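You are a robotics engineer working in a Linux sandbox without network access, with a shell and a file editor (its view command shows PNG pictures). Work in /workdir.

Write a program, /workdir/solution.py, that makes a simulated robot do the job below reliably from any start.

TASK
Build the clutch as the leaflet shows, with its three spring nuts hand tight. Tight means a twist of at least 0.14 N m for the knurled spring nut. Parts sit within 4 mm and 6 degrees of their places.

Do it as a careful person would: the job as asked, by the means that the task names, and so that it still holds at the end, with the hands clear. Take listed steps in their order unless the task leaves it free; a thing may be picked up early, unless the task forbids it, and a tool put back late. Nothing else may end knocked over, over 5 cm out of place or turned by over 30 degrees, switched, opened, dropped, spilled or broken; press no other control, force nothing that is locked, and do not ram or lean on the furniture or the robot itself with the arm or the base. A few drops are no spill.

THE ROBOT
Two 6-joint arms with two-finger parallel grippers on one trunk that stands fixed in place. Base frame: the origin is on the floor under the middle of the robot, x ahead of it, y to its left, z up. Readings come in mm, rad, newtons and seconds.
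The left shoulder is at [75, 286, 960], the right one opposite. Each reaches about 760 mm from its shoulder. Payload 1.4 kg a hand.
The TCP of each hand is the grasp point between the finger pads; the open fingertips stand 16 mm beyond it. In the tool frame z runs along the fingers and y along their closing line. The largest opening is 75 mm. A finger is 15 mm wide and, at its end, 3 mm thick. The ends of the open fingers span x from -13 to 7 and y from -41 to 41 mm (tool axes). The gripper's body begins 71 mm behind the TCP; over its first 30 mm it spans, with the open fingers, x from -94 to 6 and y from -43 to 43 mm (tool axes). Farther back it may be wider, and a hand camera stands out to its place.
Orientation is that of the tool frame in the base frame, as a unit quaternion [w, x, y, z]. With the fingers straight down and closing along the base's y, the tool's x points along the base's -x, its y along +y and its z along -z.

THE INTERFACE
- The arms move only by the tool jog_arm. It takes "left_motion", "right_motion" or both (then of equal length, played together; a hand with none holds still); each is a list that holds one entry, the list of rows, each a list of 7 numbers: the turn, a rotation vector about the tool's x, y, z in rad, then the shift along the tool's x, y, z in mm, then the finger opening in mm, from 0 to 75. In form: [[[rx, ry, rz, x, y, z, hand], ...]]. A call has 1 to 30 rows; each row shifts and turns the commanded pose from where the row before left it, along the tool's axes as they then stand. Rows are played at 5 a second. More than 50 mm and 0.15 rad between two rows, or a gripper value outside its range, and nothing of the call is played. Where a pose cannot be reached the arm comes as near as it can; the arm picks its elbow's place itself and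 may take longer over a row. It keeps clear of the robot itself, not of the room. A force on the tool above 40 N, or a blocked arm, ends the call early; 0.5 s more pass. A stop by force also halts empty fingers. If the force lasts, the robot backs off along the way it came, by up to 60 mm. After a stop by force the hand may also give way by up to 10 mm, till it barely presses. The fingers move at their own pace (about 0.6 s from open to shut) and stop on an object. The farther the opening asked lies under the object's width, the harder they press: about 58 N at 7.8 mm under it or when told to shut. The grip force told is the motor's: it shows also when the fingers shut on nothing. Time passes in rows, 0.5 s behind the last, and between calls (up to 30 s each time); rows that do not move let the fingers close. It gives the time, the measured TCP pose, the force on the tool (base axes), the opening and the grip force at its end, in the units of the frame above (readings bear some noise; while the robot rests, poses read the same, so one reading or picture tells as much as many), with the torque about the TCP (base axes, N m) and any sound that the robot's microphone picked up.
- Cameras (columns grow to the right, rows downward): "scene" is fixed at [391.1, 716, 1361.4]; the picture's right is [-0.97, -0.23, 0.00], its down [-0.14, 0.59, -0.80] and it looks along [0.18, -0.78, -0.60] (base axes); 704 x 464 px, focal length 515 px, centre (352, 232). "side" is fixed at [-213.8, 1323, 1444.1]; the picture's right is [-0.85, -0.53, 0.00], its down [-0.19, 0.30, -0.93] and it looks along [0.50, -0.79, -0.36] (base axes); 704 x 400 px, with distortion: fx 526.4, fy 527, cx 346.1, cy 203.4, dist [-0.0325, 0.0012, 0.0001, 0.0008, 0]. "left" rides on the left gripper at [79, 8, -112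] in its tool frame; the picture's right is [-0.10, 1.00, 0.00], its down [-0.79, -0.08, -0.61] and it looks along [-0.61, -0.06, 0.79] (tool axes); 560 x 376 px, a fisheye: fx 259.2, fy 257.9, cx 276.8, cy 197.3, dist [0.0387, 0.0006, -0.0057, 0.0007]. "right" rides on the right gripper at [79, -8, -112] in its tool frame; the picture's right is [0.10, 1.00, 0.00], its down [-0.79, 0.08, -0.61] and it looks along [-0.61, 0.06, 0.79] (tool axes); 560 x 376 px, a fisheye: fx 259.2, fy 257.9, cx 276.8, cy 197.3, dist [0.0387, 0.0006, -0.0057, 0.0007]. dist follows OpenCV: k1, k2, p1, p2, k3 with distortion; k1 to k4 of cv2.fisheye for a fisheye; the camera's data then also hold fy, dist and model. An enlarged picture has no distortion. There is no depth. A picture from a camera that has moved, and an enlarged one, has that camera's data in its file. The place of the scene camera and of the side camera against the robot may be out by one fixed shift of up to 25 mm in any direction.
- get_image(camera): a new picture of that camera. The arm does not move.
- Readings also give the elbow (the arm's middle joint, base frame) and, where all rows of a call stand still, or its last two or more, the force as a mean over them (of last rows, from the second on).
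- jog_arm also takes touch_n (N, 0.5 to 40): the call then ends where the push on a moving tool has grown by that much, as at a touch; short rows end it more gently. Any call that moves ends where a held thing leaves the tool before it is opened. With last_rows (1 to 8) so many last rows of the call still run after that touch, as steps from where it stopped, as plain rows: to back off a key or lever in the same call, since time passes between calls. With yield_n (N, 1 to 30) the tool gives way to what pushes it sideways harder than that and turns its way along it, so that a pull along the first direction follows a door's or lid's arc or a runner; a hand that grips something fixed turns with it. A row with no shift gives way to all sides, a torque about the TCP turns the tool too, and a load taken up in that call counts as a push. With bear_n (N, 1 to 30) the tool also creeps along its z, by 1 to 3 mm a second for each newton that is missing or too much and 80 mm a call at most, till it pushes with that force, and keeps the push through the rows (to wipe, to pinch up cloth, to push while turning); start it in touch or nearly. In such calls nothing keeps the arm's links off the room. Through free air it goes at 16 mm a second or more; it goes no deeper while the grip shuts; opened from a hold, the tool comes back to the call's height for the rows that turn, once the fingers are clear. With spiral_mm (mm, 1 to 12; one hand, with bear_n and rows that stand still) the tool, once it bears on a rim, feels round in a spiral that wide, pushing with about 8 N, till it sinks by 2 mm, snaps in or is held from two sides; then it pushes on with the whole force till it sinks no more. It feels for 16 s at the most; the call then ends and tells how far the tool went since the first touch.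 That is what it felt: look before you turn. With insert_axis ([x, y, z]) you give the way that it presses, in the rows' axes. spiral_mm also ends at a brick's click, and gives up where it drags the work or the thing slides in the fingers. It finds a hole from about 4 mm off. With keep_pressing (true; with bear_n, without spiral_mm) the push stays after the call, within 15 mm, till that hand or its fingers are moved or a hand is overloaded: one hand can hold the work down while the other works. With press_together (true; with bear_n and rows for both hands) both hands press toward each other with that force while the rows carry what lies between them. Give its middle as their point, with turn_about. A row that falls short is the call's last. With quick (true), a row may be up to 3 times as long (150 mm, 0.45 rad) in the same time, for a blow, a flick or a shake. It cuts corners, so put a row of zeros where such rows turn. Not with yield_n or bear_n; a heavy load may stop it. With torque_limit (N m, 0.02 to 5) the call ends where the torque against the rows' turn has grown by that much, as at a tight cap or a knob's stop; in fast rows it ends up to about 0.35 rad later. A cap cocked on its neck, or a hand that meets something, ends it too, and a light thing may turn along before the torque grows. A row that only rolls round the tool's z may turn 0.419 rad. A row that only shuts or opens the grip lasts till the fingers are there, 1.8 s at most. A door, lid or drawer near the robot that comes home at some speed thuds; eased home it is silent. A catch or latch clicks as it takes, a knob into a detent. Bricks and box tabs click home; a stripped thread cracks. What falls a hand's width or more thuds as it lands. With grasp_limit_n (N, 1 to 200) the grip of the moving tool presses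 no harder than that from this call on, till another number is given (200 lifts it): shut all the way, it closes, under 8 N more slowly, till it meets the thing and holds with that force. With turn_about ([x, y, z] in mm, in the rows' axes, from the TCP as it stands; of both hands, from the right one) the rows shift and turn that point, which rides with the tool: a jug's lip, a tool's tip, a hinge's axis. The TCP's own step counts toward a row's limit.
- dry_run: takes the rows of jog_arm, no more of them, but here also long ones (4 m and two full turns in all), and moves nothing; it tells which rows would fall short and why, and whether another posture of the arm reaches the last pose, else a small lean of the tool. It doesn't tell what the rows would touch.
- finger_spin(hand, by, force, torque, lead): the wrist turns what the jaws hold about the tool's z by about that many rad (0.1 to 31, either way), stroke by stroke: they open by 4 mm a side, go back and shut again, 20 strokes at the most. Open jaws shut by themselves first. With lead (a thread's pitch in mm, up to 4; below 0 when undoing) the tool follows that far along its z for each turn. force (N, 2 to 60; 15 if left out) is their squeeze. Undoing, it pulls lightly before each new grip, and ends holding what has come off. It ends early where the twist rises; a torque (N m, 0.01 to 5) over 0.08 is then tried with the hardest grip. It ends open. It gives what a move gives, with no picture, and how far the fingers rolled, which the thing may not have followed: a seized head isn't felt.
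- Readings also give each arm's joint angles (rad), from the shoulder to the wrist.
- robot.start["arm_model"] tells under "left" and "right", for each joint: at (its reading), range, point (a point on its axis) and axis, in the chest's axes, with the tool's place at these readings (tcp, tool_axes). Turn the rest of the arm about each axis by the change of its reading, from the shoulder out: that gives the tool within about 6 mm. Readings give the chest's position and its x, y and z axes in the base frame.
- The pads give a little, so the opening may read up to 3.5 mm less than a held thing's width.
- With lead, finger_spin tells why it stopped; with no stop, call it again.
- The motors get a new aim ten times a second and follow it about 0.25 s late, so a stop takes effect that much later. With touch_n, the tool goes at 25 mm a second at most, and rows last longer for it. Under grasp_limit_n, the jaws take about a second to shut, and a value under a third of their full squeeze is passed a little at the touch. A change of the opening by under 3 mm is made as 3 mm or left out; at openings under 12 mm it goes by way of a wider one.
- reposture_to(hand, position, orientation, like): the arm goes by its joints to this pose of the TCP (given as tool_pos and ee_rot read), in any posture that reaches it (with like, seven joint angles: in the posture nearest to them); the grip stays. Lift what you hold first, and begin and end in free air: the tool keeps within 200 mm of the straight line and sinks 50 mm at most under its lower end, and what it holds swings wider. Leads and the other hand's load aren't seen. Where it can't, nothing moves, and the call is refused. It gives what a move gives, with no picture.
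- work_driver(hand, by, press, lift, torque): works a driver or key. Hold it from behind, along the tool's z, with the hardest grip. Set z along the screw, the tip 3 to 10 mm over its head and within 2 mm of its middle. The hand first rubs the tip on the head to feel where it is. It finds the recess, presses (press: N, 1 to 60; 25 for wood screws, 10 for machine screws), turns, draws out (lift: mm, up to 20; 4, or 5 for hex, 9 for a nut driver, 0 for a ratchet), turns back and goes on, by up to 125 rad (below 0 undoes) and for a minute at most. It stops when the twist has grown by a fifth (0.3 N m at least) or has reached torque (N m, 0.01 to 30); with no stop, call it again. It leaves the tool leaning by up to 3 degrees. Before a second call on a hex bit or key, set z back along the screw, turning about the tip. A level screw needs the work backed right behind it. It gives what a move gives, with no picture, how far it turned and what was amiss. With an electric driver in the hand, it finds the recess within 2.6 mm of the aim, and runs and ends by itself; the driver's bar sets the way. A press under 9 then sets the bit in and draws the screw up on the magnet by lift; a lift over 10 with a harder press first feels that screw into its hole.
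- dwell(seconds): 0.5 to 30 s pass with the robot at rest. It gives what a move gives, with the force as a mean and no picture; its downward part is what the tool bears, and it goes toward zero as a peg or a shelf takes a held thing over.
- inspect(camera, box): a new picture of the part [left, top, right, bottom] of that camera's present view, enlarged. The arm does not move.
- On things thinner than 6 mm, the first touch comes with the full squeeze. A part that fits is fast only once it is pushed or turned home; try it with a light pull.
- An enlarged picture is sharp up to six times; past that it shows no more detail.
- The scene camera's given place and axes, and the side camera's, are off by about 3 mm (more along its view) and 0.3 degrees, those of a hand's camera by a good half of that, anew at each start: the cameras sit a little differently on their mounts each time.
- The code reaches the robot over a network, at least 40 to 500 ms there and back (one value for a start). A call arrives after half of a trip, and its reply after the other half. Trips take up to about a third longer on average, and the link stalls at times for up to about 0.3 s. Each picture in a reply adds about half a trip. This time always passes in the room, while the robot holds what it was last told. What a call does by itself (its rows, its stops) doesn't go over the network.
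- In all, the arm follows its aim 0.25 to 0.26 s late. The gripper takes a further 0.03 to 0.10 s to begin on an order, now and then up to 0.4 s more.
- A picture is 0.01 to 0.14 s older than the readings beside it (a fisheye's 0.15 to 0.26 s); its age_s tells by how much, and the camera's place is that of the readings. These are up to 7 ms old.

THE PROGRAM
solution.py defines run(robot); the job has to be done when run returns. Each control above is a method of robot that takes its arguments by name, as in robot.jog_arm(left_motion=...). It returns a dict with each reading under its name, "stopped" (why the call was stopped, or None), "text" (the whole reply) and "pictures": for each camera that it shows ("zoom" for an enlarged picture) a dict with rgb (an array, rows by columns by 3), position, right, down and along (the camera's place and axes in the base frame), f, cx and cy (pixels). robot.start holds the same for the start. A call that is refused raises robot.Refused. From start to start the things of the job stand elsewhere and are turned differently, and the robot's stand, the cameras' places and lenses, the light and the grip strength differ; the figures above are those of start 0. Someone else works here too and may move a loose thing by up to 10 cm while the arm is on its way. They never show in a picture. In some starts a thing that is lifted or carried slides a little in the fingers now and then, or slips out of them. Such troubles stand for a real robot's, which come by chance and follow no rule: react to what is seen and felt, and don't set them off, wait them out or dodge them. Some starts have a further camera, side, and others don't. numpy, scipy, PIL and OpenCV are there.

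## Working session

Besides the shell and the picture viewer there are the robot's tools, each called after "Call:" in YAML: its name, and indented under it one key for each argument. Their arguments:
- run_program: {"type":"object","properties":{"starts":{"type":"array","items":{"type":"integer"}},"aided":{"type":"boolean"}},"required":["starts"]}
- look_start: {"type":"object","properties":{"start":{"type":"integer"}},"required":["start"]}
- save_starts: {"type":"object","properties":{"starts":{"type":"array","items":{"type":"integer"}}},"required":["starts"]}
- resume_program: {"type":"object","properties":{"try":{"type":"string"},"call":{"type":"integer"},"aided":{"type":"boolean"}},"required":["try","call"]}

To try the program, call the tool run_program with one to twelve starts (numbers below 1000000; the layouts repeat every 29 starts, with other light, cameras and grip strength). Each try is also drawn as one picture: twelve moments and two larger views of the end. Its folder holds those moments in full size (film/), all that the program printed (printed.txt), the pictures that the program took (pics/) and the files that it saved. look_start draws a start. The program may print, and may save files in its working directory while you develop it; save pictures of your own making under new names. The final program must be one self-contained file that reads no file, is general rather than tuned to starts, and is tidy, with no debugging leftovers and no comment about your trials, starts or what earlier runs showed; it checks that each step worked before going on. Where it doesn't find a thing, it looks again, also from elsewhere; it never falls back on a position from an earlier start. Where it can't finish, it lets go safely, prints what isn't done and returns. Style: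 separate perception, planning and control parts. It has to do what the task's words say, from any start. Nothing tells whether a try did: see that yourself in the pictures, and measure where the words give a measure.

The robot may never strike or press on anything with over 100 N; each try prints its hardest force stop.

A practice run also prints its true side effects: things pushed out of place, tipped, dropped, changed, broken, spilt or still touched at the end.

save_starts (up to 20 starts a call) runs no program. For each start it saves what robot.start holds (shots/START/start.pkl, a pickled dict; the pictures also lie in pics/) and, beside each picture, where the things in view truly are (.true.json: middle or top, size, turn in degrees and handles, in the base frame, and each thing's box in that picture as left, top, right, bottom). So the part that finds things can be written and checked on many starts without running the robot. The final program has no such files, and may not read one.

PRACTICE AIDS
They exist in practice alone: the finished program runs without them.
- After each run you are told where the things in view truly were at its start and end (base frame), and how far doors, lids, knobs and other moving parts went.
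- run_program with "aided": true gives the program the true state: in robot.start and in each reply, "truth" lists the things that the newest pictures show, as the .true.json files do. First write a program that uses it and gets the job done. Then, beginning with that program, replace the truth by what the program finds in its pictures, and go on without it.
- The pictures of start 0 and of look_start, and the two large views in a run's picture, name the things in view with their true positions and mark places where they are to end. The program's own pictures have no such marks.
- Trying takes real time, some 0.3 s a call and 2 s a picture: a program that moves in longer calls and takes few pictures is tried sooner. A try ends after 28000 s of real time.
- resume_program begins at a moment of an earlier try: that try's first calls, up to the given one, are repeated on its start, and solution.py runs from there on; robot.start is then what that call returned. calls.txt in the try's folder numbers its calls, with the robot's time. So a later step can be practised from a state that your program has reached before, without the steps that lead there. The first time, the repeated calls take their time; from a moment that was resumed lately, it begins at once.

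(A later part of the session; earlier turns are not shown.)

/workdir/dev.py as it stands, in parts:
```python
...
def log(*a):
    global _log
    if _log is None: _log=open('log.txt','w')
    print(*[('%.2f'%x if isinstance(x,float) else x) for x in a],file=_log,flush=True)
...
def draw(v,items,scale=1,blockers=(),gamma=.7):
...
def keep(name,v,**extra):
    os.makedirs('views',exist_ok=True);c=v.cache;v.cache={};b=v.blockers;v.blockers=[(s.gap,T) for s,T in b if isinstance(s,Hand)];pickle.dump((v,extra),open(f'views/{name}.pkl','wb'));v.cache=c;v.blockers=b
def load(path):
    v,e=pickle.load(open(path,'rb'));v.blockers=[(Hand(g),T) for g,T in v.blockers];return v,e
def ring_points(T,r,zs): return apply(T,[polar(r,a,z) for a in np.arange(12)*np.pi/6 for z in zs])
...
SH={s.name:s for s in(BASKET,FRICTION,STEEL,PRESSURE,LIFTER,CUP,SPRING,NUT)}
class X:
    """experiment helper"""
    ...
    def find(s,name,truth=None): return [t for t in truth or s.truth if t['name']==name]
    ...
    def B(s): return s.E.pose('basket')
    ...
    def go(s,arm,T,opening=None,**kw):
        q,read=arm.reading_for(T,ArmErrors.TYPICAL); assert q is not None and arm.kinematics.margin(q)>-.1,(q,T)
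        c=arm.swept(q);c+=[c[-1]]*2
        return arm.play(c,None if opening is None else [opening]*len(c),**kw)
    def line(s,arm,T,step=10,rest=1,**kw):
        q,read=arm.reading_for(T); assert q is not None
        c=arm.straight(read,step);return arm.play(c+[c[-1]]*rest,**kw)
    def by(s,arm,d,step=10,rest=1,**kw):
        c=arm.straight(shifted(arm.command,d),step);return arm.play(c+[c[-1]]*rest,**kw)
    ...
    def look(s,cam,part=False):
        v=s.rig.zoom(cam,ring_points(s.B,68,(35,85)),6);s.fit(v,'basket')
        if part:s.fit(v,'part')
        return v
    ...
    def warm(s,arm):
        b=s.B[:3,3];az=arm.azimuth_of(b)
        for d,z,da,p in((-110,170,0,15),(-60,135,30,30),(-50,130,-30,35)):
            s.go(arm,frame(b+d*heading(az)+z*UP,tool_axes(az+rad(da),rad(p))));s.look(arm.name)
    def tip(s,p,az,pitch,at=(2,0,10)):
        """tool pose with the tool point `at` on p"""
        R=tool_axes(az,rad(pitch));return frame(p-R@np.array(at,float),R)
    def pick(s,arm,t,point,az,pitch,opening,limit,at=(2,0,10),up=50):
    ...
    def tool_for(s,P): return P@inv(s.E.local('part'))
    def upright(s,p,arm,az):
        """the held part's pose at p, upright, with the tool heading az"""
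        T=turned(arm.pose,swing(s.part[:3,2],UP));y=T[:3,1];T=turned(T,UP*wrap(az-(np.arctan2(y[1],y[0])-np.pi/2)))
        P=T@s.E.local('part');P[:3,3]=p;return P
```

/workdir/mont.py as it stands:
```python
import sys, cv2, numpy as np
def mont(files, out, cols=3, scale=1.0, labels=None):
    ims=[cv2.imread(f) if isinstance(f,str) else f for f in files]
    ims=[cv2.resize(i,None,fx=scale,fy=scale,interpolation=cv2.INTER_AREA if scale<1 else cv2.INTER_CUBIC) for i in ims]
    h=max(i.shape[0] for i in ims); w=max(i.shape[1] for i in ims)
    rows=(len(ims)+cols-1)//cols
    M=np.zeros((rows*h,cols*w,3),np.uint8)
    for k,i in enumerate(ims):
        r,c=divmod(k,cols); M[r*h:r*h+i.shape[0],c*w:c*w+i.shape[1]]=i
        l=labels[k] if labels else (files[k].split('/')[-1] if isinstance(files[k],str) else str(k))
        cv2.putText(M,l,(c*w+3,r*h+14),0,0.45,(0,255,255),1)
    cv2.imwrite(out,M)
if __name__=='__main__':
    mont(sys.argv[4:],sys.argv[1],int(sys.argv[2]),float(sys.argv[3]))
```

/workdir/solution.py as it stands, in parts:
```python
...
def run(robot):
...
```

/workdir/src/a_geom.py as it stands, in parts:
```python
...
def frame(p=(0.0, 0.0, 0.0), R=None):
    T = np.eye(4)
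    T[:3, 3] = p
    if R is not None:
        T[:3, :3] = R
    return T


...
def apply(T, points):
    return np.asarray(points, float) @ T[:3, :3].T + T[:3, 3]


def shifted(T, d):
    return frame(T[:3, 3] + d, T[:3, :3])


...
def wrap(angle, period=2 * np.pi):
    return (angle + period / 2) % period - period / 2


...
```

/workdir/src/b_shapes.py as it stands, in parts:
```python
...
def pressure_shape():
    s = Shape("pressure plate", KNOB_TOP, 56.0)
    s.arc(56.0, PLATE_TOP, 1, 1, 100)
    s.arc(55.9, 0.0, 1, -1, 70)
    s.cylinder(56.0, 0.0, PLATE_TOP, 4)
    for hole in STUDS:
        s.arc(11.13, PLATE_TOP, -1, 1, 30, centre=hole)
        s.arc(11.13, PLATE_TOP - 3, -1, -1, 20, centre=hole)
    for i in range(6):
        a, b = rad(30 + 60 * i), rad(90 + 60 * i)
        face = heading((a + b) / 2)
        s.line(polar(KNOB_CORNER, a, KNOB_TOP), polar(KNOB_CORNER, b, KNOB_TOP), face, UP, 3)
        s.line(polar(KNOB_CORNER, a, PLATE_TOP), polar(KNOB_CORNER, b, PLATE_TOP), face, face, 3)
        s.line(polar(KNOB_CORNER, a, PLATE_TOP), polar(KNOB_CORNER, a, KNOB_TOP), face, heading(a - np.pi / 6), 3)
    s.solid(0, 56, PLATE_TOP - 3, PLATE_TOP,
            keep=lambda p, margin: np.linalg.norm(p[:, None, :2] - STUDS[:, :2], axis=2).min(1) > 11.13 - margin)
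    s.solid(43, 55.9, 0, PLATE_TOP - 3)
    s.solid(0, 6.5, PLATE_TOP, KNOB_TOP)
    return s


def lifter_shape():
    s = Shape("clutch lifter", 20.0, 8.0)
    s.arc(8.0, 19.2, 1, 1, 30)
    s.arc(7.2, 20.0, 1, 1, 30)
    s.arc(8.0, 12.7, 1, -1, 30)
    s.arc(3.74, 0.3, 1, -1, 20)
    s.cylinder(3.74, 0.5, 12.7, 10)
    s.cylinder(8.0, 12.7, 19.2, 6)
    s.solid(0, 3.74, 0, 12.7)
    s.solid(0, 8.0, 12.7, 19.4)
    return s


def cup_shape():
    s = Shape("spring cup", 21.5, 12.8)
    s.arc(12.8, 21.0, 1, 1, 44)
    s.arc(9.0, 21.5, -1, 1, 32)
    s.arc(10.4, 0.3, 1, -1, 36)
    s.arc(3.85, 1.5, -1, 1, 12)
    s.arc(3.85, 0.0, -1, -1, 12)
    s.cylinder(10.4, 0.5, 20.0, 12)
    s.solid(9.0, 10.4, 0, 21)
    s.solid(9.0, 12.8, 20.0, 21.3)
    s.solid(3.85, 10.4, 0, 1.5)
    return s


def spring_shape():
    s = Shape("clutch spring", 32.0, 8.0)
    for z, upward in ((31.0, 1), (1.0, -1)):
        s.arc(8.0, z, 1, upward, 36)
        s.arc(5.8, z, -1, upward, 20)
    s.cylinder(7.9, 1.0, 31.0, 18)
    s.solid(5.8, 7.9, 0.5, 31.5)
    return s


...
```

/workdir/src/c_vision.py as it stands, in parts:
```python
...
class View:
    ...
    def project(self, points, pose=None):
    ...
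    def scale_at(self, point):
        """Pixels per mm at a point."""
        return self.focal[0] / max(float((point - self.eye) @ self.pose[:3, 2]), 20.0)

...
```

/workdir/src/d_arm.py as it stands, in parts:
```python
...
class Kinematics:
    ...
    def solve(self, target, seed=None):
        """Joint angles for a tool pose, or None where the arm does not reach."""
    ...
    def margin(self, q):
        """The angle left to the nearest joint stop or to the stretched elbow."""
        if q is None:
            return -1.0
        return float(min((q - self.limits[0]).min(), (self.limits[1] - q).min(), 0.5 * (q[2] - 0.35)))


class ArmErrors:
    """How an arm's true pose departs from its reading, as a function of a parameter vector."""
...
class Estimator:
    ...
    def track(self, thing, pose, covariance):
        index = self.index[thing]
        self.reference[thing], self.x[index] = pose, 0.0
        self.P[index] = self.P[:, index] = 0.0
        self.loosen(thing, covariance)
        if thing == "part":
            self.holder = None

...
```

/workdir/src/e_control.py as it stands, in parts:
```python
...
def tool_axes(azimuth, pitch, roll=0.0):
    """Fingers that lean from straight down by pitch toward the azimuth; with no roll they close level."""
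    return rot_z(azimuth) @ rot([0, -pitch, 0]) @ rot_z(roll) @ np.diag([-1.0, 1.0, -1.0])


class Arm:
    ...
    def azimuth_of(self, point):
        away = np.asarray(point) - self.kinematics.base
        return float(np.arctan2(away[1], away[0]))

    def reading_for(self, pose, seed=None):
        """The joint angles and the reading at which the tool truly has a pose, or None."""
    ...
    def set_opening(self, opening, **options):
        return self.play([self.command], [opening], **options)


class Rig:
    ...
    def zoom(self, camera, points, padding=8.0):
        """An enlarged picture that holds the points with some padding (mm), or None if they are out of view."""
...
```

```bash
cd /workdir && cat > L <<'E'
#!/bin/bash
# print the log of the last run(s)
d=$(ls -d /workdir/runs/* | tail -${1:-1} | head -1); echo $d; cat $d/log.txt
E
chmod +x L; ./L
```

```text
/workdir/runs/010_start23
mount right 0.84 [-1.1   0.59  3.57] [ 0.03 -0.02 -0.03]
mount left 0.85 [-1.21 -0.36  1.71] [-0.07 -0.03  0.07]
1 scene clutch basket q 0.73 1007 innov [-11.02  -2.19   1.91] [ 0.17  0.03 -0.26] now [501.9 -14.  740. ] tilt 0.0 yaw -84.3
2 right clutch basket q 0.74 972 innov [-2.55  0.1  -2.02] [ 1.72  1.9  -2.75] now [502.  -14.1 740. ] tilt 0.0 yaw -84.3
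3 right clutch basket q 0.75 923 innov [ 0.96 -0.78 -0.55] [-0.04 -0.02 -0.24] now [502. -14. 740.] tilt 0.0 yaw -84.3
4 right clutch basket q 0.72 935 innov [0.54 1.41 1.05] [-0.04 -0.07 -0.16] now [502. -14. 740.] tilt 0.0 yaw -84.3
['stopped', 'text', '3.25 times; it has an f, cx and cy of its own', 'truth', 'pictures']
5 right knurled spring nut q 0.64 96 innov [-3.58 -3.51  1.97] [ 0.02 -0.15 -0.13] now [ 429.1 -166.2  749. ] tilt 0.0 yaw -90.0
6 right knurled spring nut q 0.61 95 innov [-1.4  -0.04  1.43] [ 0.23 -0.27 -0.02] now [ 428.9 -166.3  749.1] tilt 0.0 yaw -90.0
  settle 3 [ 2.4 -0.  -0.3] [-0.6 -0.3 -0.3] [-0.   0.1 -0.1]
7 right knurled spring nut q 0.62 95 innov [-1.21  0.83  0.3 ] [ 0.13 -0.07  0.05] now [ 428.7 -166.2  749.1] tilt 0.1 yaw -90.0
  settle 1 [-1.1 -0.5 -8.2] [ 0.6 -0.2 -0.1] [0.  0.1 0. ]
8 right knurled spring nut q 0.62 95 innov [-1.41  0.24  0.55] [ 0.04 -0.06  0.03] now [ 428.7 -166.1  749.1] tilt 0.1 yaw -90.0
grip 17.80 15.40 tool err [-0.03 -0.17  0.01] [0.07 0.14 0.15]
in hand [ 5.05 -0.1  16.29] [133.41 -93.51 -29.52]
lifted 17.80 14.50 [ 0.1  0.9 -1.3]
9 right knurled spring nut q 0.66 60 innov [-0.2   0.23  0.08] [1.24 0.29 0.37] now [ 424.8 -167.2  794.3] tilt 1.3 yaw -89.8
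in hand [ 5.08  0.18 16.25] [132.7  -93.23 -28.22]
10 right clutch basket q 0.73 929 innov [-0.45  1.01  0.53] [ 0.1  -0.16  0.13] now [502.5 -13.6 740. ] tilt 0.0 yaw -84.2
11 right knurled spring nut q 0.73 60 innov [ 0.17  0.13 -0.19] [-0.28  0.18 -0.02] now [491.1 -35.7 857.7] tilt 0.1 yaw -78.7
12 scene clutch basket q 0.64 799 innov [-0.03 -0.01  0.17] [ 0.01  0.   -0.05] now [502.5 -13.6 740. ] tilt 0.0 yaw -84.2
13 scene knurled spring nut q 0.75 23 innov [ 1.85  0.61 -0.01] [-0.23  0.32 -0.01] now [492.7 -34.9 856.8] tilt 0.3 yaw -78.7
14 right clutch basket q 0.73 841 innov [0.67 0.09 0.36] [-0.02  0.05  0.  ] now [502.5 -13.6 740. ] tilt 0.0 yaw -84.2
15 right knurled spring nut q 0.71 58 innov [-0.04  0.05  0.  ] [-0.1   0.05 -0.01] now [490.3 -35.9 836.4] tilt 0.2 yaw -78.4
16 scene clutch basket q 0.65 660 innov [ 0.15  0.25 -0.44] [ 0.04 -0.06 -0.05] now [502.5 -13.6 740. ] tilt 0.0 yaw -84.2
17 scene knurled spring nut q 0.73 22 innov [0.33 0.14 0.04] [-0.1   0.17  0.  ] now [490.6 -35.8 836.2] tilt 0.3 yaw -78.4
  settle 5 [ 2.   0.2 -0.8] [0.4 0.  1.5] [ 0.2 -0.1 -0. ]
18 right clutch basket q 0.73 852 innov [ 1.1  -1.06 -0.1 ] [-0.06  0.02 -0.05] now [502.5 -13.6 740. ] tilt 0.0 yaw -84.2
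19 right knurled spring nut q 0.73 58 innov [-0.07 -0.01  0.07] [-0.03  0.04  0.  ] now [491.4 -34.6 834. ] tilt 0.2 yaw -78.0
20 right knurled spring nut q 0.64 58 innov [-0.68 -0.49  0.47] [ 0.24 -0.02  0.03] now [491.3 -34.7 834. ] tilt 0.2 yaw -78.0
  settle 8 [ 1.4 -0.9  0.5] [0.1 0.4 0.7] [-0. -0.  0.]
CALL 59.30
down [ 0.1  -0.36 93.69] cmd-read [ 1.54 -0.86  0.46] [-0.5 -0.4 -1. ] 17.80
down [ 0.13  0.06 93.7 ] cmd-read [ 1.14 -0.86 -1.54] [ 1.1  0.3 -1. ] 17.80
down [-0.62  1.09 93.84] cmd-read [ 0.24 -1.66 -3.64] [0.  0.4 0.8] 17.80
down [-0.5   1.31 93.35] cmd-read [ 0.04 -1.56 -5.14] [2.  0.  1.8] 17.80
down [-0.4   1.55 93.17] cmd-read [-0.16 -1.46 -6.94] [1.3 0.9 3.5] 17.80
down [-0.63  1.59 93.09] cmd-read [-0.16 -1.66 -8.84] [-0.2  0.4  2. ] 17.80
down [-0.4   1.88 92.99] cmd-read [ -0.46  -1.46 -10.74] [-0.8  0.2  4. ] 17.80
21 right clutch basket q 0.75 840 innov [ 0.03 -0.39 -0.56] [-0.01  0.09 -0.02] now [502.5 -13.6 740. ] tilt 0.0 yaw -84.2
22 right knurled spring nut q 0.74 58 innov [-0.01  0.02  0.02] [-0.11  0.06 -0.01] now [494.5 -34.5 833.4] tilt 0.8 yaw -78.1
23 scene clutch basket q 0.64 660 innov [ 0.04  0.12 -0.21] [ 0.02 -0.06 -0.03] now [502.5 -13.7 740. ] tilt 0.0 yaw -84.2
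24 scene knurled spring nut q 0.79 23 innov [0.31 0.23 0.13] [-0.1   0.15  0.01] now [494.8 -34.3 833.2] tilt 0.7 yaw -78.0
TRUTH knurled spring nut [496.0, -34.0, 838.0] yaw -78.00 tilt 1 [831.0, 845.0] {}
turn [-0.49  3.38 93.53] [-0.2  0.1  3.1] [0.03 0.08 0.  ] []
turn [ 0.68  3.29 93.81] [-1.7 -1.7  2.1] [0.   0.   0.05] []
turn [ 1.27  2.72 93.47] [-3.6 -2.1  1.2] [-0.04  0.01  0.03] []
25 right clutch basket q 0.73 905 innov [-1.44  0.59  0.17] [0.02 0.12 0.17] now [502.5 -13.6 740. ] tilt 0.0 yaw -84.2
26 right knurled spring nut q 0.77 59 innov [-0.   -0.03  0.02] [ 0.01  0.17 -0.01] now [496.6 -37.1 833.4] tilt 2.9 yaw -137.9
TRUTH knurled spring nut [498.0, -38.0, 838.0] yaw -138.00 tilt 2 [831.0, 845.0] {}
TRUTH knurled spring nut [430.0, -165.0, 755.0] yaw -90.00 tilt 0 [749.0, 762.0] {}
TRUTH clutch basket [502.0, -14.0, 786.0] yaw -84.00 tilt 0 [740.0, 831.0] {}
```

```bash
cd /workdir && d=runs/010_start23/dbg; python3 mont.py tmp/a.png 4 0.7 $d/008* $d/009* $d/020* $d/024* $d/022* $d/026* $d/027* $d/028*; tail -8 runs/010_start23/calls.txt
```

```text
60 74.7 s jog_arm
61 74.9 s inspect
62 75.5 s get_image
63 76.8 s jog_arm
64 77.0 s inspect
65 77.4 s inspect
66 77.7 s get_image
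67 78.1 s get_image
```

View /workdir/tmp/a.png

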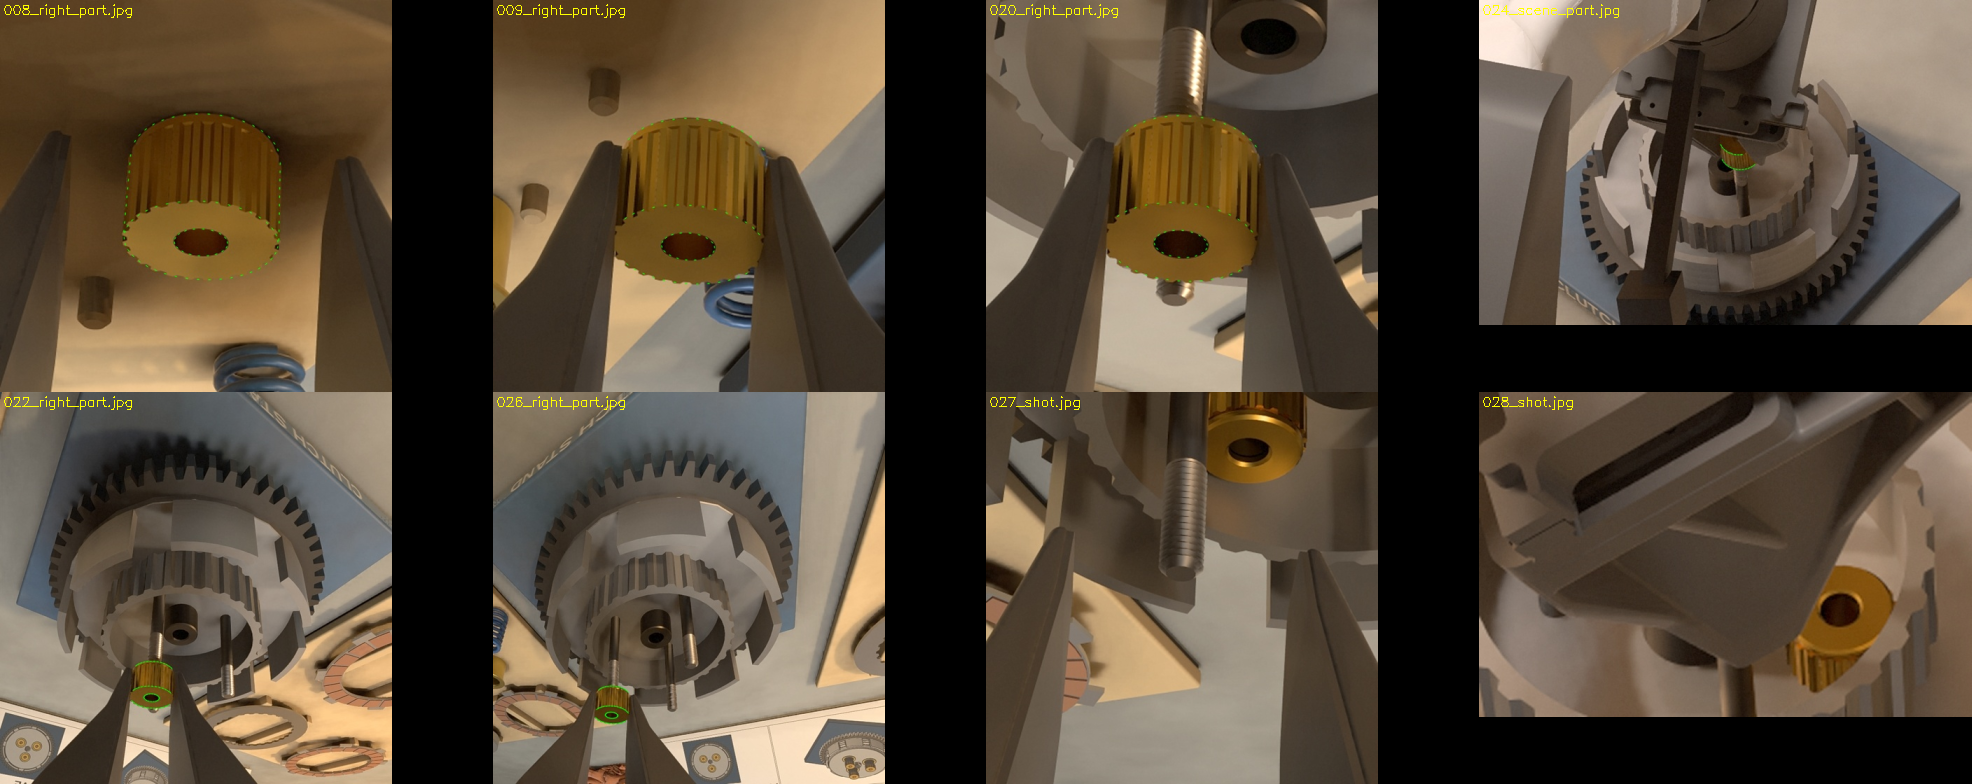

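View /workdir/runs/010_start23/film.png

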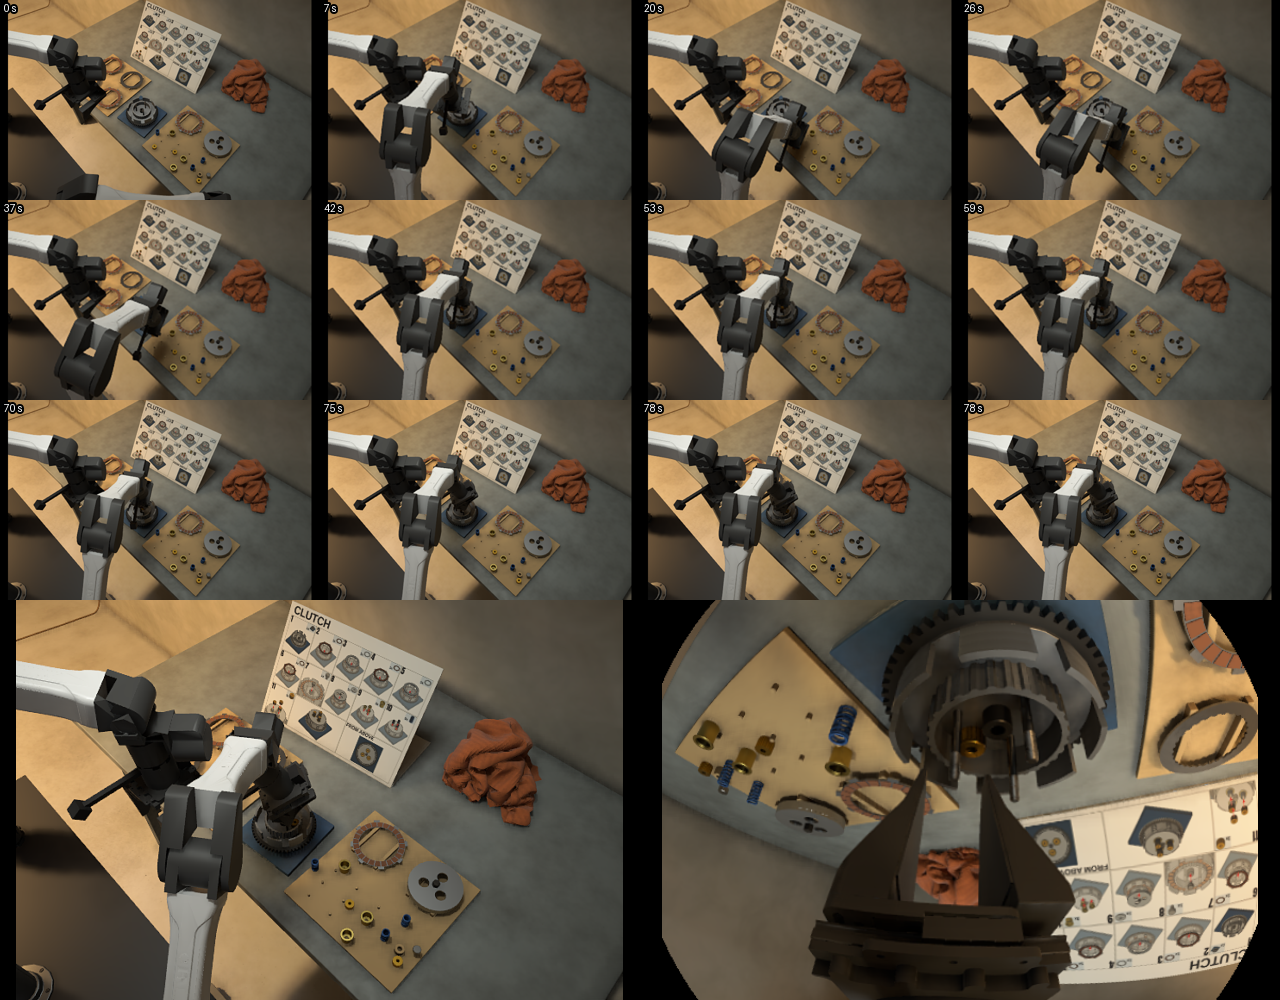

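```bash
cd /workdir && cat > solution.py <<'E'
import sys; sys.path.insert(0,'/workdir')
from dev import *
def run(robot):
    x=X(robot);R=x.R;L=x.L;x.warm(L);x.go(L,frame([330,330,960],tool_axes(0,.2)));x.warm(R)
    b=x.B[:3,3];az=R.azimuth_of(b);al=L.azimuth_of(b)
    for name,k,pt,op,lim,pitch in(('knurled spring nut',0,(0,0,8),32,15,25),('spring cup',0,(0,0,16),38,12,25),('clutch spring',0,(0,0,25),30,10,25),('clutch lifter',0,(0,0,17),30,15,25),('pressure plate',0,(0,0,21),28,40,35)):
        t=x.find(name)[k];p=np.array(t['centre']);a=R.azimuth_of(p);log('=====',name,t['size'])
        if name=='pressure plate': a=a+wrap(rad(t['yaw']+30)-a,np.pi/3)
        x.pick(R,t,pt,a,pitch,op,lim,at=(2,0,11));home=shifted(R.pose,-43*UP)
        x.by(R,90*UP,20);x.go(R,x.tool_for(x.upright(b+[0,0,150],R,az)));n=0
        for cam in('right','scene'):
            x.look(cam);v=x.rig.zoom(cam,ring_points(x.part,x.shape.radius,(0,x.shape.height)),6);keep(f'{name}_{n}',v,pose=x.part);n+=1
        c=apply(x.part,[0,0,x.shape.height/2]);far=40 if x.shape.radius>30 else 0
        for da,pt in((-50,15),(-15,45),(-50,50),(-35,75)):
            T=x.tip(c,al+rad(da),pt,(0,0,95+far) if pt<70 else (-20,0,90+far))
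            q,_=L.reading_for(T,ArmErrors.TYPICAL)
            if q is None or L.kinematics.margin(q)<0: log('skip',da,pt);continue
            ok=x.go(L,T);x.look('left');v=x.rig.zoom('left',ring_points(x.part,x.shape.radius,(0,x.shape.height)),6);keep(f'{name}_{n}',v,pose=x.part);n+=1
        x.go(L,frame([330,330,960],tool_axes(0,.2)))
        x.go(R,shifted(home,100*UP));x.line(R,shifted(home,-2*UP),10);R.set_opening(op);x.by(R,100*UP,15);x.shape=None;x.E.track('part',np.eye(4),np.eye(6))
E
```

```text
(no output)
```

Call:
run_program:
  starts: [2]
  aided: true

```text
start 2: the program crashed; ended at 57 s after 38 calls; force stops 0; side effects: cl nut is still touched; picture: runs/011_start2/film.png
truly, at the start (base frame, mm): clutch basket middle [558.0, -1.0, 786.0], turned -74.0 degrees; friction plate middle [475.0, 190.0, 760.0], turned -89.0 degrees; steel plate middle [472.0, 340.0, 759.0], turned -89.0 degrees; friction plate middle [622.0, 343.0, 760.0], turned -89.0 degrees; steel plate middle [625.0, 193.0, 759.0], turned -89.0 degrees; friction plate middle [620.0, -190.0, 760.0], turned -90.0 degrees; clutch lifter middle [522.0, -347.0, 759.0], turned -39.0 degrees; pressure plate middle [620.0, -340.0, 770.0], turned -90.0 degrees; spring cup middle [414.0, -184.0, 760.0], turned -64.0 degrees; clutch spring middle [457.0, -175.0, 765.0], turned 125.0 degrees; spring cup middle [499.0, -215.0, 760.0], turned -157.0 degrees; clutch spring middle [433.0, -389.0, 765.0], turned 91.0 degrees; spring cup middle [533.0, -390.0, 760.0], turned 155.0 degrees; clutch spring middle [533.0, -278.0, 765.0], turned -80.0 degrees; knurled spring nut middle [416.0, -128.0, 755.0], turned 31.0 degrees; knurled spring nut middle [406.0, -355.0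, 755.0], turned -61.0 degrees
truly, at the end (base frame, mm): clutch basket middle [558.0, -1.0, 786.0], turned -74.0 degrees; friction plate middle [475.0, 190.0, 760.0], turned -89.0 degrees; steel plate middle [472.0, 340.0, 759.0], turned -89.0 degrees; friction plate middle [622.0, 343.0, 760.0], turned -89.0 degrees; steel plate middle [625.0, 193.0, 759.0], turned -89.0 degrees; friction plate middle [620.0, -190.0, 760.0], turned -90.0 degrees; clutch lifter middle [522.0, -347.0, 759.0], turned -39.0 degrees; pressure plate middle [620.0, -340.0, 770.0], turned -90.0 degrees; spring cup middle [414.0, -184.0, 760.0], turned -64.0 degrees; clutch spring middle [457.0, -175.0, 765.0], turned 125.0 degrees; spring cup middle [499.0, -215.0, 760.0], turned -157.0 degrees; clutch spring middle [433.0, -389.0, 765.0], turned 91.0 degrees; spring cup middle [533.0, -390.0, 760.0], turned 155.0 degrees; clutch spring middle [533.0, -278.0, 765.0], turned -80.0 degrees; knurled spring nut middle [415.0, -128.0, 894.0], turned 30.0 degrees; knurled spring nut middle [406.0, -355.0, 755.0], turned -61.0 degrees
Traceback (most recent call last):
  File "solution.py", line 10, in run
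    x.by(R,90*UP,20);x.go(R,x.tool_for(x.upright(b+[0,0,150],R,az)));n=0
                     ~~~~^^^^^^^^^^^^^^^^^^^^^^^^^^^^^^^^^^^^^^^^^^^
  File "/workdir/dev.py", line 46, in go
    q,read=arm.reading_for(T,ArmErrors.TYPICAL); assert q is not None and arm.kinematics.margin(q)>-.1,(q,T)
                                                        ^^^^^^^^^^^^^^^^^^^^^^^^^^^^^^^^^^^^^^^^^^^^^^
AssertionError: (None, array([[ -0.78,  -0.51,   0.35, 555.89],
       [ -0.46,   0.86,   0.23,  -2.47],
       [ -0.42,   0.01,  -0.91, 908.91],
       [  0.  ,   0.  ,   0.  ,   1.  ]]))
```

```bash
cd /workdir && ./L | grep -v -e "clutch basket q 0.[67]" | cut -c1-130; cat > g4.py <<'E'
from dev import *
from mont import mont
import glob
d=sys.argv[1];ims=[]
for name in('knurled spring nut','spring cup','clutch spring','clutch lifter','pressure plate'):
    for i in range(6):
        f=f'{d}/views/{name}_{i}.pkl'
        if not os.path.exists(f): ims.append(np.zeros((330,330,3),np.uint8));continue
        v,e=load(f);im=draw(v,[]);c=v.project(apply(e['pose'],[0,0,SH[name].height/2]));r=v.scale_at(e['pose'][:3,3])*(max(SH[name].radius,SH[name].height/2)*1.2+4)
        ims.append(cv2.resize(cv2.getRectSubPix(im,(int(2*r),int(2*r)),tuple(c)),(330,330),interpolation=cv2.INTER_CUBIC))
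mont(ims,'tmp/a.png',6,1.0)
E
python3 g4.py $(ls -d runs/* | tail -1)
```

```text
/workdir/runs/011_start2
mount right 0.81 [ 0.18 -1.59  0.25] [ 0.09 -0.01 -0.05]
mount left 0.82 [ 4.02 -2.42 -1.35] [ 0.11  0.03 -0.02]
===== knurled spring nut [19.0, 18.0, 13.0]
8 right knurled spring nut q 0.64 96 innov [-4.33 -4.45 -0.38] [-0.49 -0.09 -0.04] now [ 415.4 -129.2  749. ] tilt 0.1 yaw 31.0
9 right knurled spring nut q 0.64 96 innov [-0.77 -0.45  1.48] [-0.13 -0.   -0.  ] now [ 415.4 -129.2  749.1] tilt 0.1 yaw 31.0
  settle 3 [0.9 2.  1.4] [ 0.6 -0.  -0.1] [-0.1 -0.3 -0.1]
10 right knurled spring nut q 0.68 96 innov [-1.07  0.13  0.29] [-0.05  0.12  0.02] now [ 415.3 -129.2  749.1] tilt 0.1 yaw 31.0
  settle 7 [-1.9 -0.1 -5.8] [ 0.6 -0.1  0.2] [ 0.2 -0.2 -0.1]
11 right knurled spring nut q 0.67 96 innov [-0.94  1.05  0.59] [-0.09  0.03  0.08] now [ 415.2 -129.   749.1] tilt 0.1 yaw 31.0
grip 17.80 14.70 tool err [-0.58  0.44 -0.17] [ 0.13 -0.16 -0.09]
in hand [ 5.69  0.65 18.28] [  -6.96 -155.04    1.49]
lifted 17.80 15.00 [ 0.6 -0.2 -0.8]
12 right knurled spring nut q 0.69 60 innov [ 0.82 -0.64 -0.07] [-0.64 -0.46 -0.24] now [ 414.2 -130.1  797. ] tilt 0.6 yaw 30.8
in hand [ 5.42 -0.29 18.33] [  -6.86 -155.14    0.45]
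```

View /workdir/tmp/a.png

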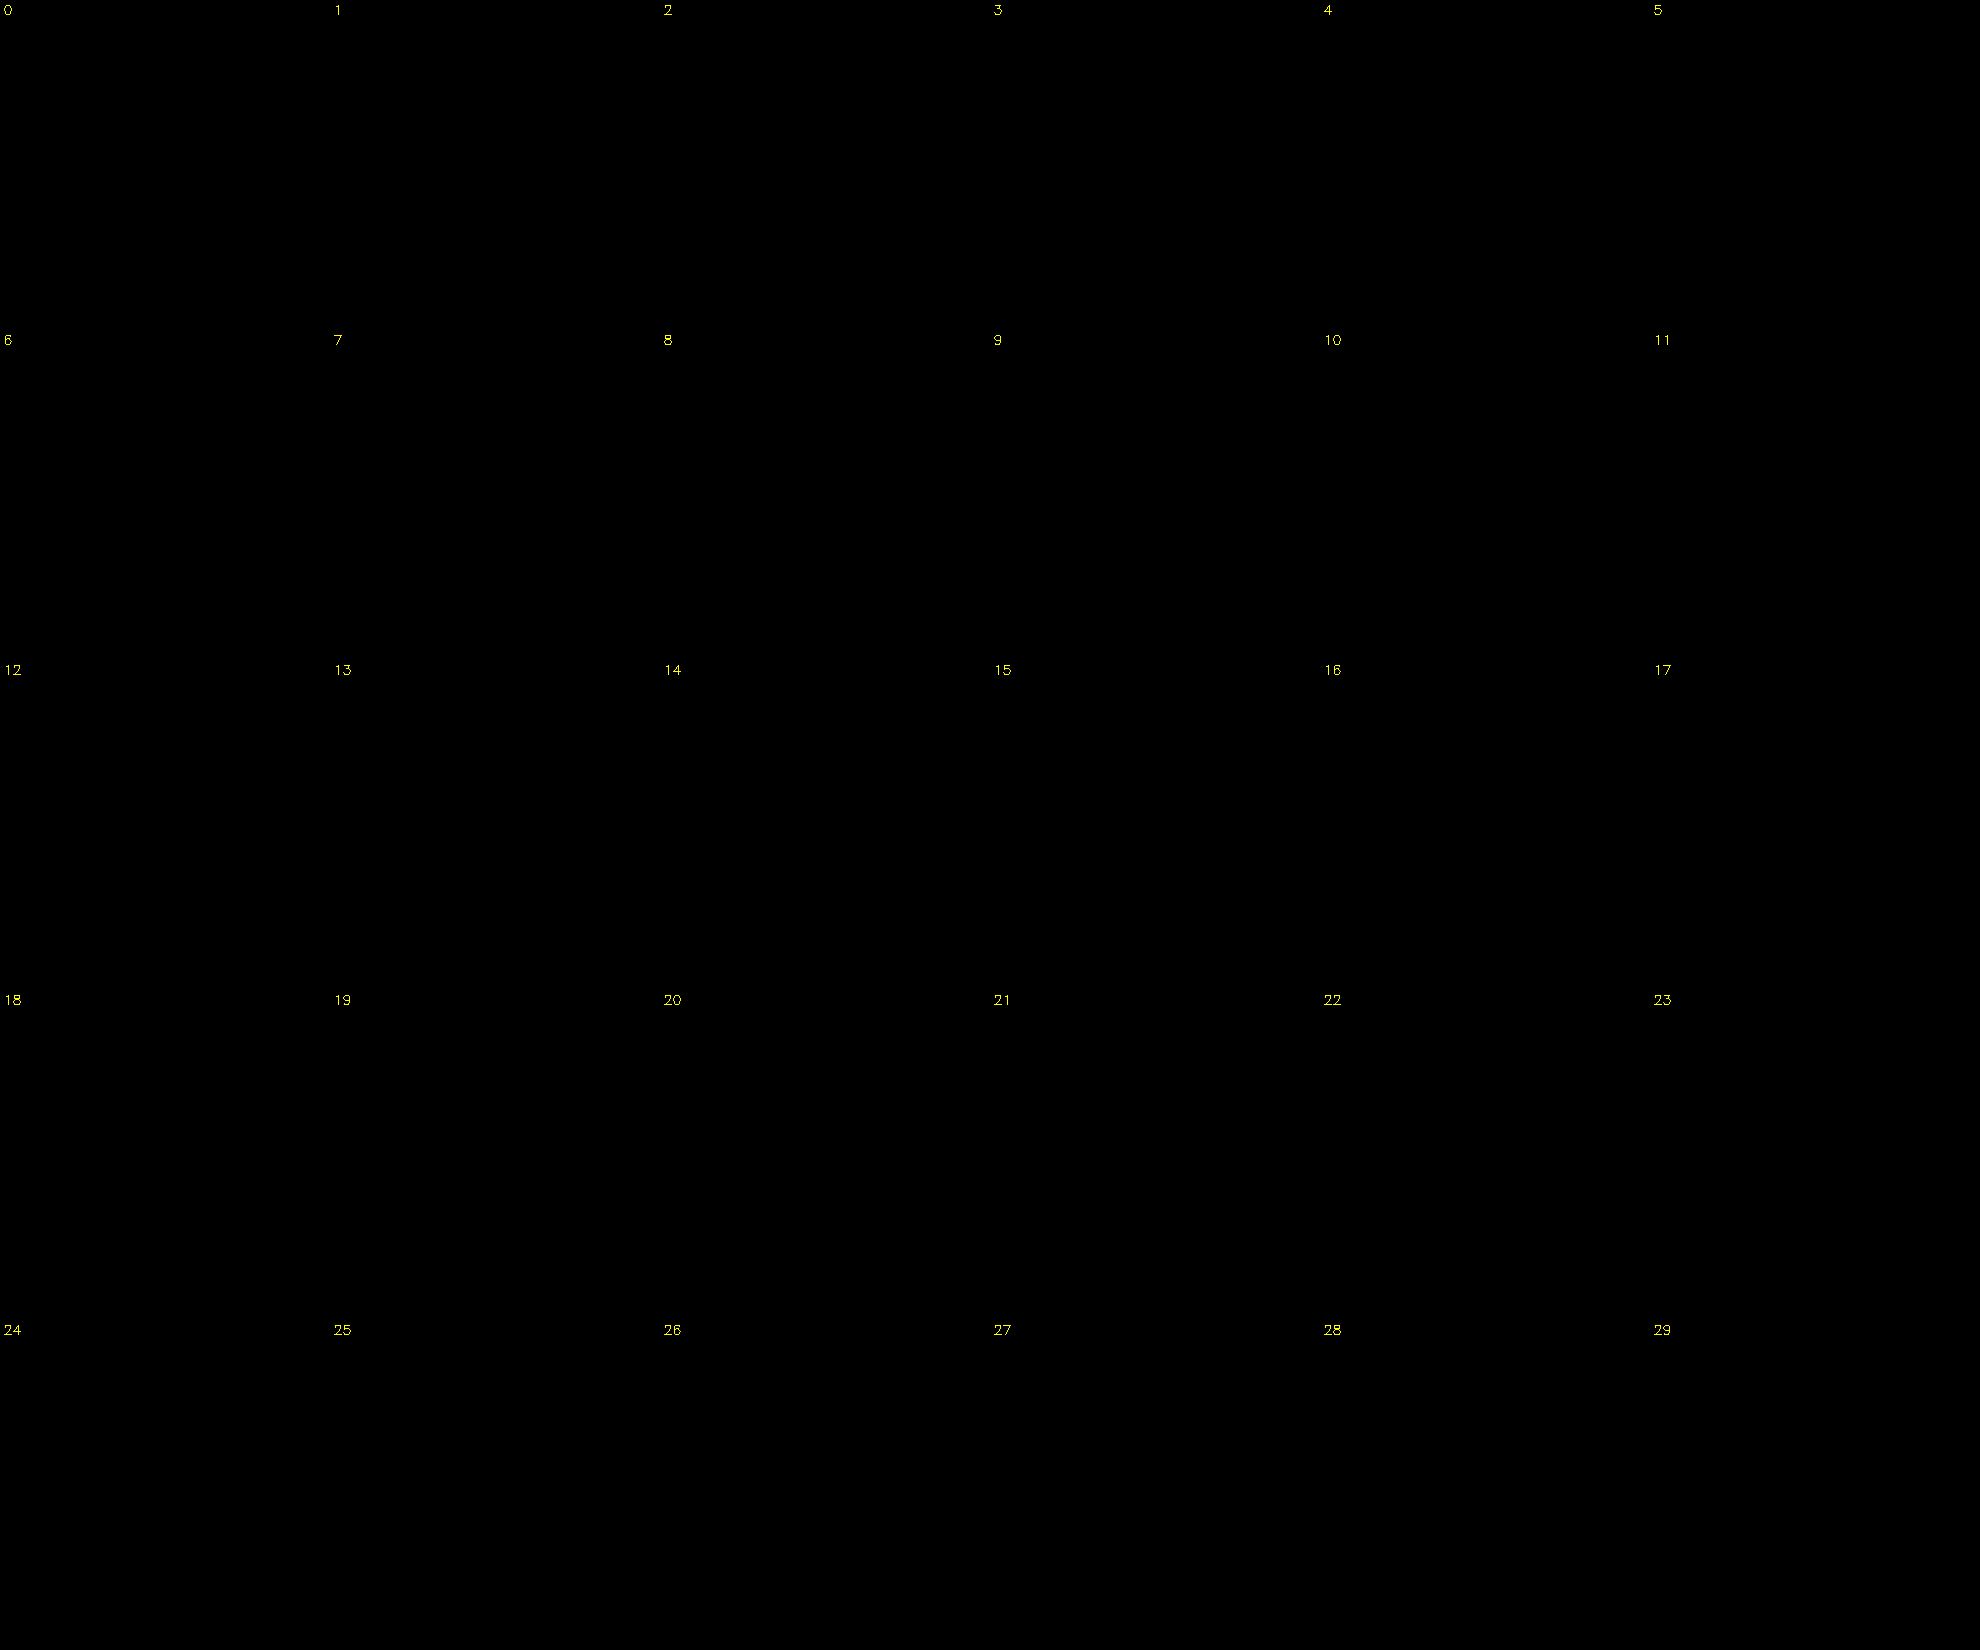

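```bash
cd /workdir && cat > r1.py <<'E'
from dev import *
s=pickle.load(open('shots/2/start.pkl','rb'));K=Kinematics(s['arm_model']['right'],frame([0,0,960]))
for z in(765,810,835,880):
  for da in(0,30,45,60,90):
    row=[]
    for p in(-30,-15,0,10,20,30,40,50,60,70):
        best=0;q=None
        for r in range(300,800,5):
            q1=K.solve(frame([60+r,-300,z],tool_axes(rad(da),rad(p))),q)
            if q1 is not None:q=q1
            if K.margin(q1)>.06:best=r
            elif best:break
        row.append(best)
    print(z,da,row)
E
python3 r1.py; sed -i 's/b+\[0,0,150\]/b+[0,0,140]-30*heading(az)/' solution.py
```

```text
765 0 [345, 420, 485, 525, 570, 610, 650, 685, 715, 735]
765 30 [365, 435, 490, 525, 565, 600, 635, 665, 690, 710]
765 45 [390, 450, 495, 525, 555, 585, 615, 640, 665, 680]
765 60 [425, 470, 505, 525, 550, 570, 585, 600, 620, 635]
765 90 [505, 520, 525, 530, 525, 525, 515, 505, 0, 0]
810 0 [325, 410, 480, 520, 565, 605, 645, 685, 715, 740]
810 30 [345, 420, 485, 520, 560, 595, 630, 665, 695, 715]
810 45 [370, 440, 490, 520, 550, 580, 610, 635, 665, 685]
810 60 [410, 460, 500, 520, 540, 560, 580, 600, 615, 635]
810 90 [505, 515, 520, 520, 520, 515, 510, 490, 0, 0]
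835 0 [310, 395, 475, 515, 560, 600, 645, 680, 715, 740]
835 30 [330, 410, 480, 515, 550, 590, 625, 660, 690, 715]
835 45 [355, 430, 485, 515, 545, 575, 605, 635, 660, 685]
835 60 [395, 455, 495, 515, 535, 555, 575, 595, 615, 635]
835 90 [500, 510, 515, 515, 515, 510, 500, 480, 0, 0]
880 0 [0, 365, 455, 500, 545, 590, 635, 675, 710, 740]
880 30 [0, 380, 460, 500, 540, 580, 615, 655, 685, 715]
880 45 [320, 400, 470, 500, 535, 565, 595, 625, 655, 680]
880 60 [365, 430, 475, 500, 525, 545, 565, 585, 605, 630]
880 90 [485, 495, 500, 500, 495, 490, 475, 450, 0, 0]
```

Call:
run_program:
  starts: [23]
  aided: true

```text
start 23: the program ran to its end; ended at 325 s after 214 calls; force stops 0; side effects: none; picture: runs/012_start23/film.png
truly, at the start (base frame, mm): clutch basket middle [502.0, -14.0, 786.0], turned -84.0 degrees; friction plate middle [456.0, 166.0, 760.0], turned -87.0 degrees; steel plate middle [449.0, 316.0, 759.0], turned -87.0 degrees; friction plate middle [599.0, 323.0, 760.0], turned -87.0 degrees; steel plate middle [606.0, 173.0, 759.0], turned -87.0 degrees; friction plate middle [620.0, -190.0, 760.0], turned -90.0 degrees; clutch lifter middle [489.0, -395.0, 759.0], turned 152.0 degrees; pressure plate middle [620.0, -340.0, 770.0], turned -90.0 degrees; spring cup middle [525.0, -176.0, 760.0], turned -94.0 degrees; clutch spring middle [483.0, -130.0, 765.0], turned -177.0 degrees; spring cup middle [417.0, -282.0, 760.0], turned -156.0 degrees; clutch spring middle [469.0, -334.0, 765.0], turned 91.0 degrees; spring cup middle [471.0, -286.0, 760.0], turned 108.0 degrees; clutch spring middle [520.0, -344.0, 765.0], turned -110.0 degrees; knurled spring nut middle [430.0, -165.0, 755.0], turned -90.0 degrees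; knurled spring nut middle [471.0, -240.0, 755.0], turned 131.0 degrees
truly, at the end (base frame, mm): clutch basket middle [502.0, -14.0, 786.0], turned -84.0 degrees; friction plate middle [456.0, 166.0, 760.0], turned -87.0 degrees; steel plate middle [449.0, 316.0, 759.0], turned -87.0 degrees; friction plate middle [599.0, 323.0, 760.0], turned -87.0 degrees; steel plate middle [606.0, 173.0, 759.0], turned -87.0 degrees; friction plate middle [620.0, -190.0, 760.0], turned -90.0 degrees; clutch lifter middle [484.0, -393.0, 759.0], turned 152.0 degrees; pressure plate middle [608.0, -339.0, 770.0], turned -91.0 degrees; spring cup middle [523.0, -176.0, 760.0], turned -93.0 degrees; clutch spring middle [480.0, -130.0, 765.0], turned -179.0 degrees; spring cup middle [417.0, -282.0, 760.0], turned -156.0 degrees; clutch spring middle [469.0, -334.0, 765.0], turned 91.0 degrees; spring cup middle [471.0, -286.0, 760.0], turned 108.0 degrees; clutch spring middle [520.0, -344.0, 765.0], turned -110.0 degrees; knurled spring nut middle [430.0, -166.0, 755.0], turned -89.0 degrees; knurled spring nut middle [471.0, -240.0, 755.0], turned 131.0 degrees
```

```bash
cd /workdir && ./L | grep -e ===== -e skip -e grip -e lifted -e "in hand" -e "basket q 0.[0-5]"| cut -c1-130; python3 g4.py $(ls -d runs/* | tail -1)
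```

```text
===== knurled spring nut [19.0, 18.0, 13.0]
grip 17.80 14.70 tool err [0.06 0.04 0.14] [ 0.08 -0.03 -0.21]
in hand [ 5.24  0.02 18.16] [133.87 -93.25 -29.51]
lifted 17.80 15.10 [ 0.1  0.2 -1.1]
in hand [ 4.55 -0.3  17.73] [134.21 -93.34 -30.72]
skip -50 15
===== spring cup [26.0, 25.0, 22.0]
grip 24.50 8.30 tool err [-0.56 -0.64 -1.4 ] [ 0.03  0.11 -0.04]
in hand [10.02 -0.47 26.47] [132.63 -94.65 -29.46]
lifted 24.50 8.20 [-0.4 -0.2 -0.8]
in hand [ 9.84  0.42 26.37] [131.5  -94.13 -28.29]
skip -50 15
===== clutch spring [16.0, 16.0, 32.0]
grip 15.00 7.20 tool err [ 0.05 -0.75  0.11] [-0.07  0.06 -0.15]
in hand [12.75 -0.74 33.46] [-169.43  -28.43   37.56]
lifted 15.00 7.60 [-0.2  0.7 -0.4]
in hand [12.44  0.25 33.74] [-170.32  -28.51   36.45]
skip -50 15
===== clutch lifter [16.0, 16.0, 20.0]
grip 14.70 13.00 tool err [-0.57  1.15  0.64] [-0.12  0.2   0.02]
in hand [ 9.73  0.88 25.46] [-170.61  -23.14   38.08]
lifted 14.70 13.10 [ 0.  -0.3 -1. ]
in hand [ 9.73 -0.05 25.51] [-170.59  -23.15   38.37]
skip -50 15
===== pressure plate [112.0, 112.0, 25.0]
grip 15.00 33.10 tool err [ 1.51  0.1  -0.6 ] [ 0.06 -0.4  -0.14]
in hand [12.99  0.04 29.63] [ 107.43 -107.56  -33.76]
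lifted 15.00 32.70 [-0.3  0.  -2.4]
in hand [13.07 -0.04 29.87] [ 108.45 -108.73  -32.5 ]
skip -50 15
```

```bash
cd /workdir && ls runs | tail -3 && ls runs/012_start23/views | grep -v '^[0-9]' | wc -l
```

```text
010_start23
011_start2
012_start23
25
```

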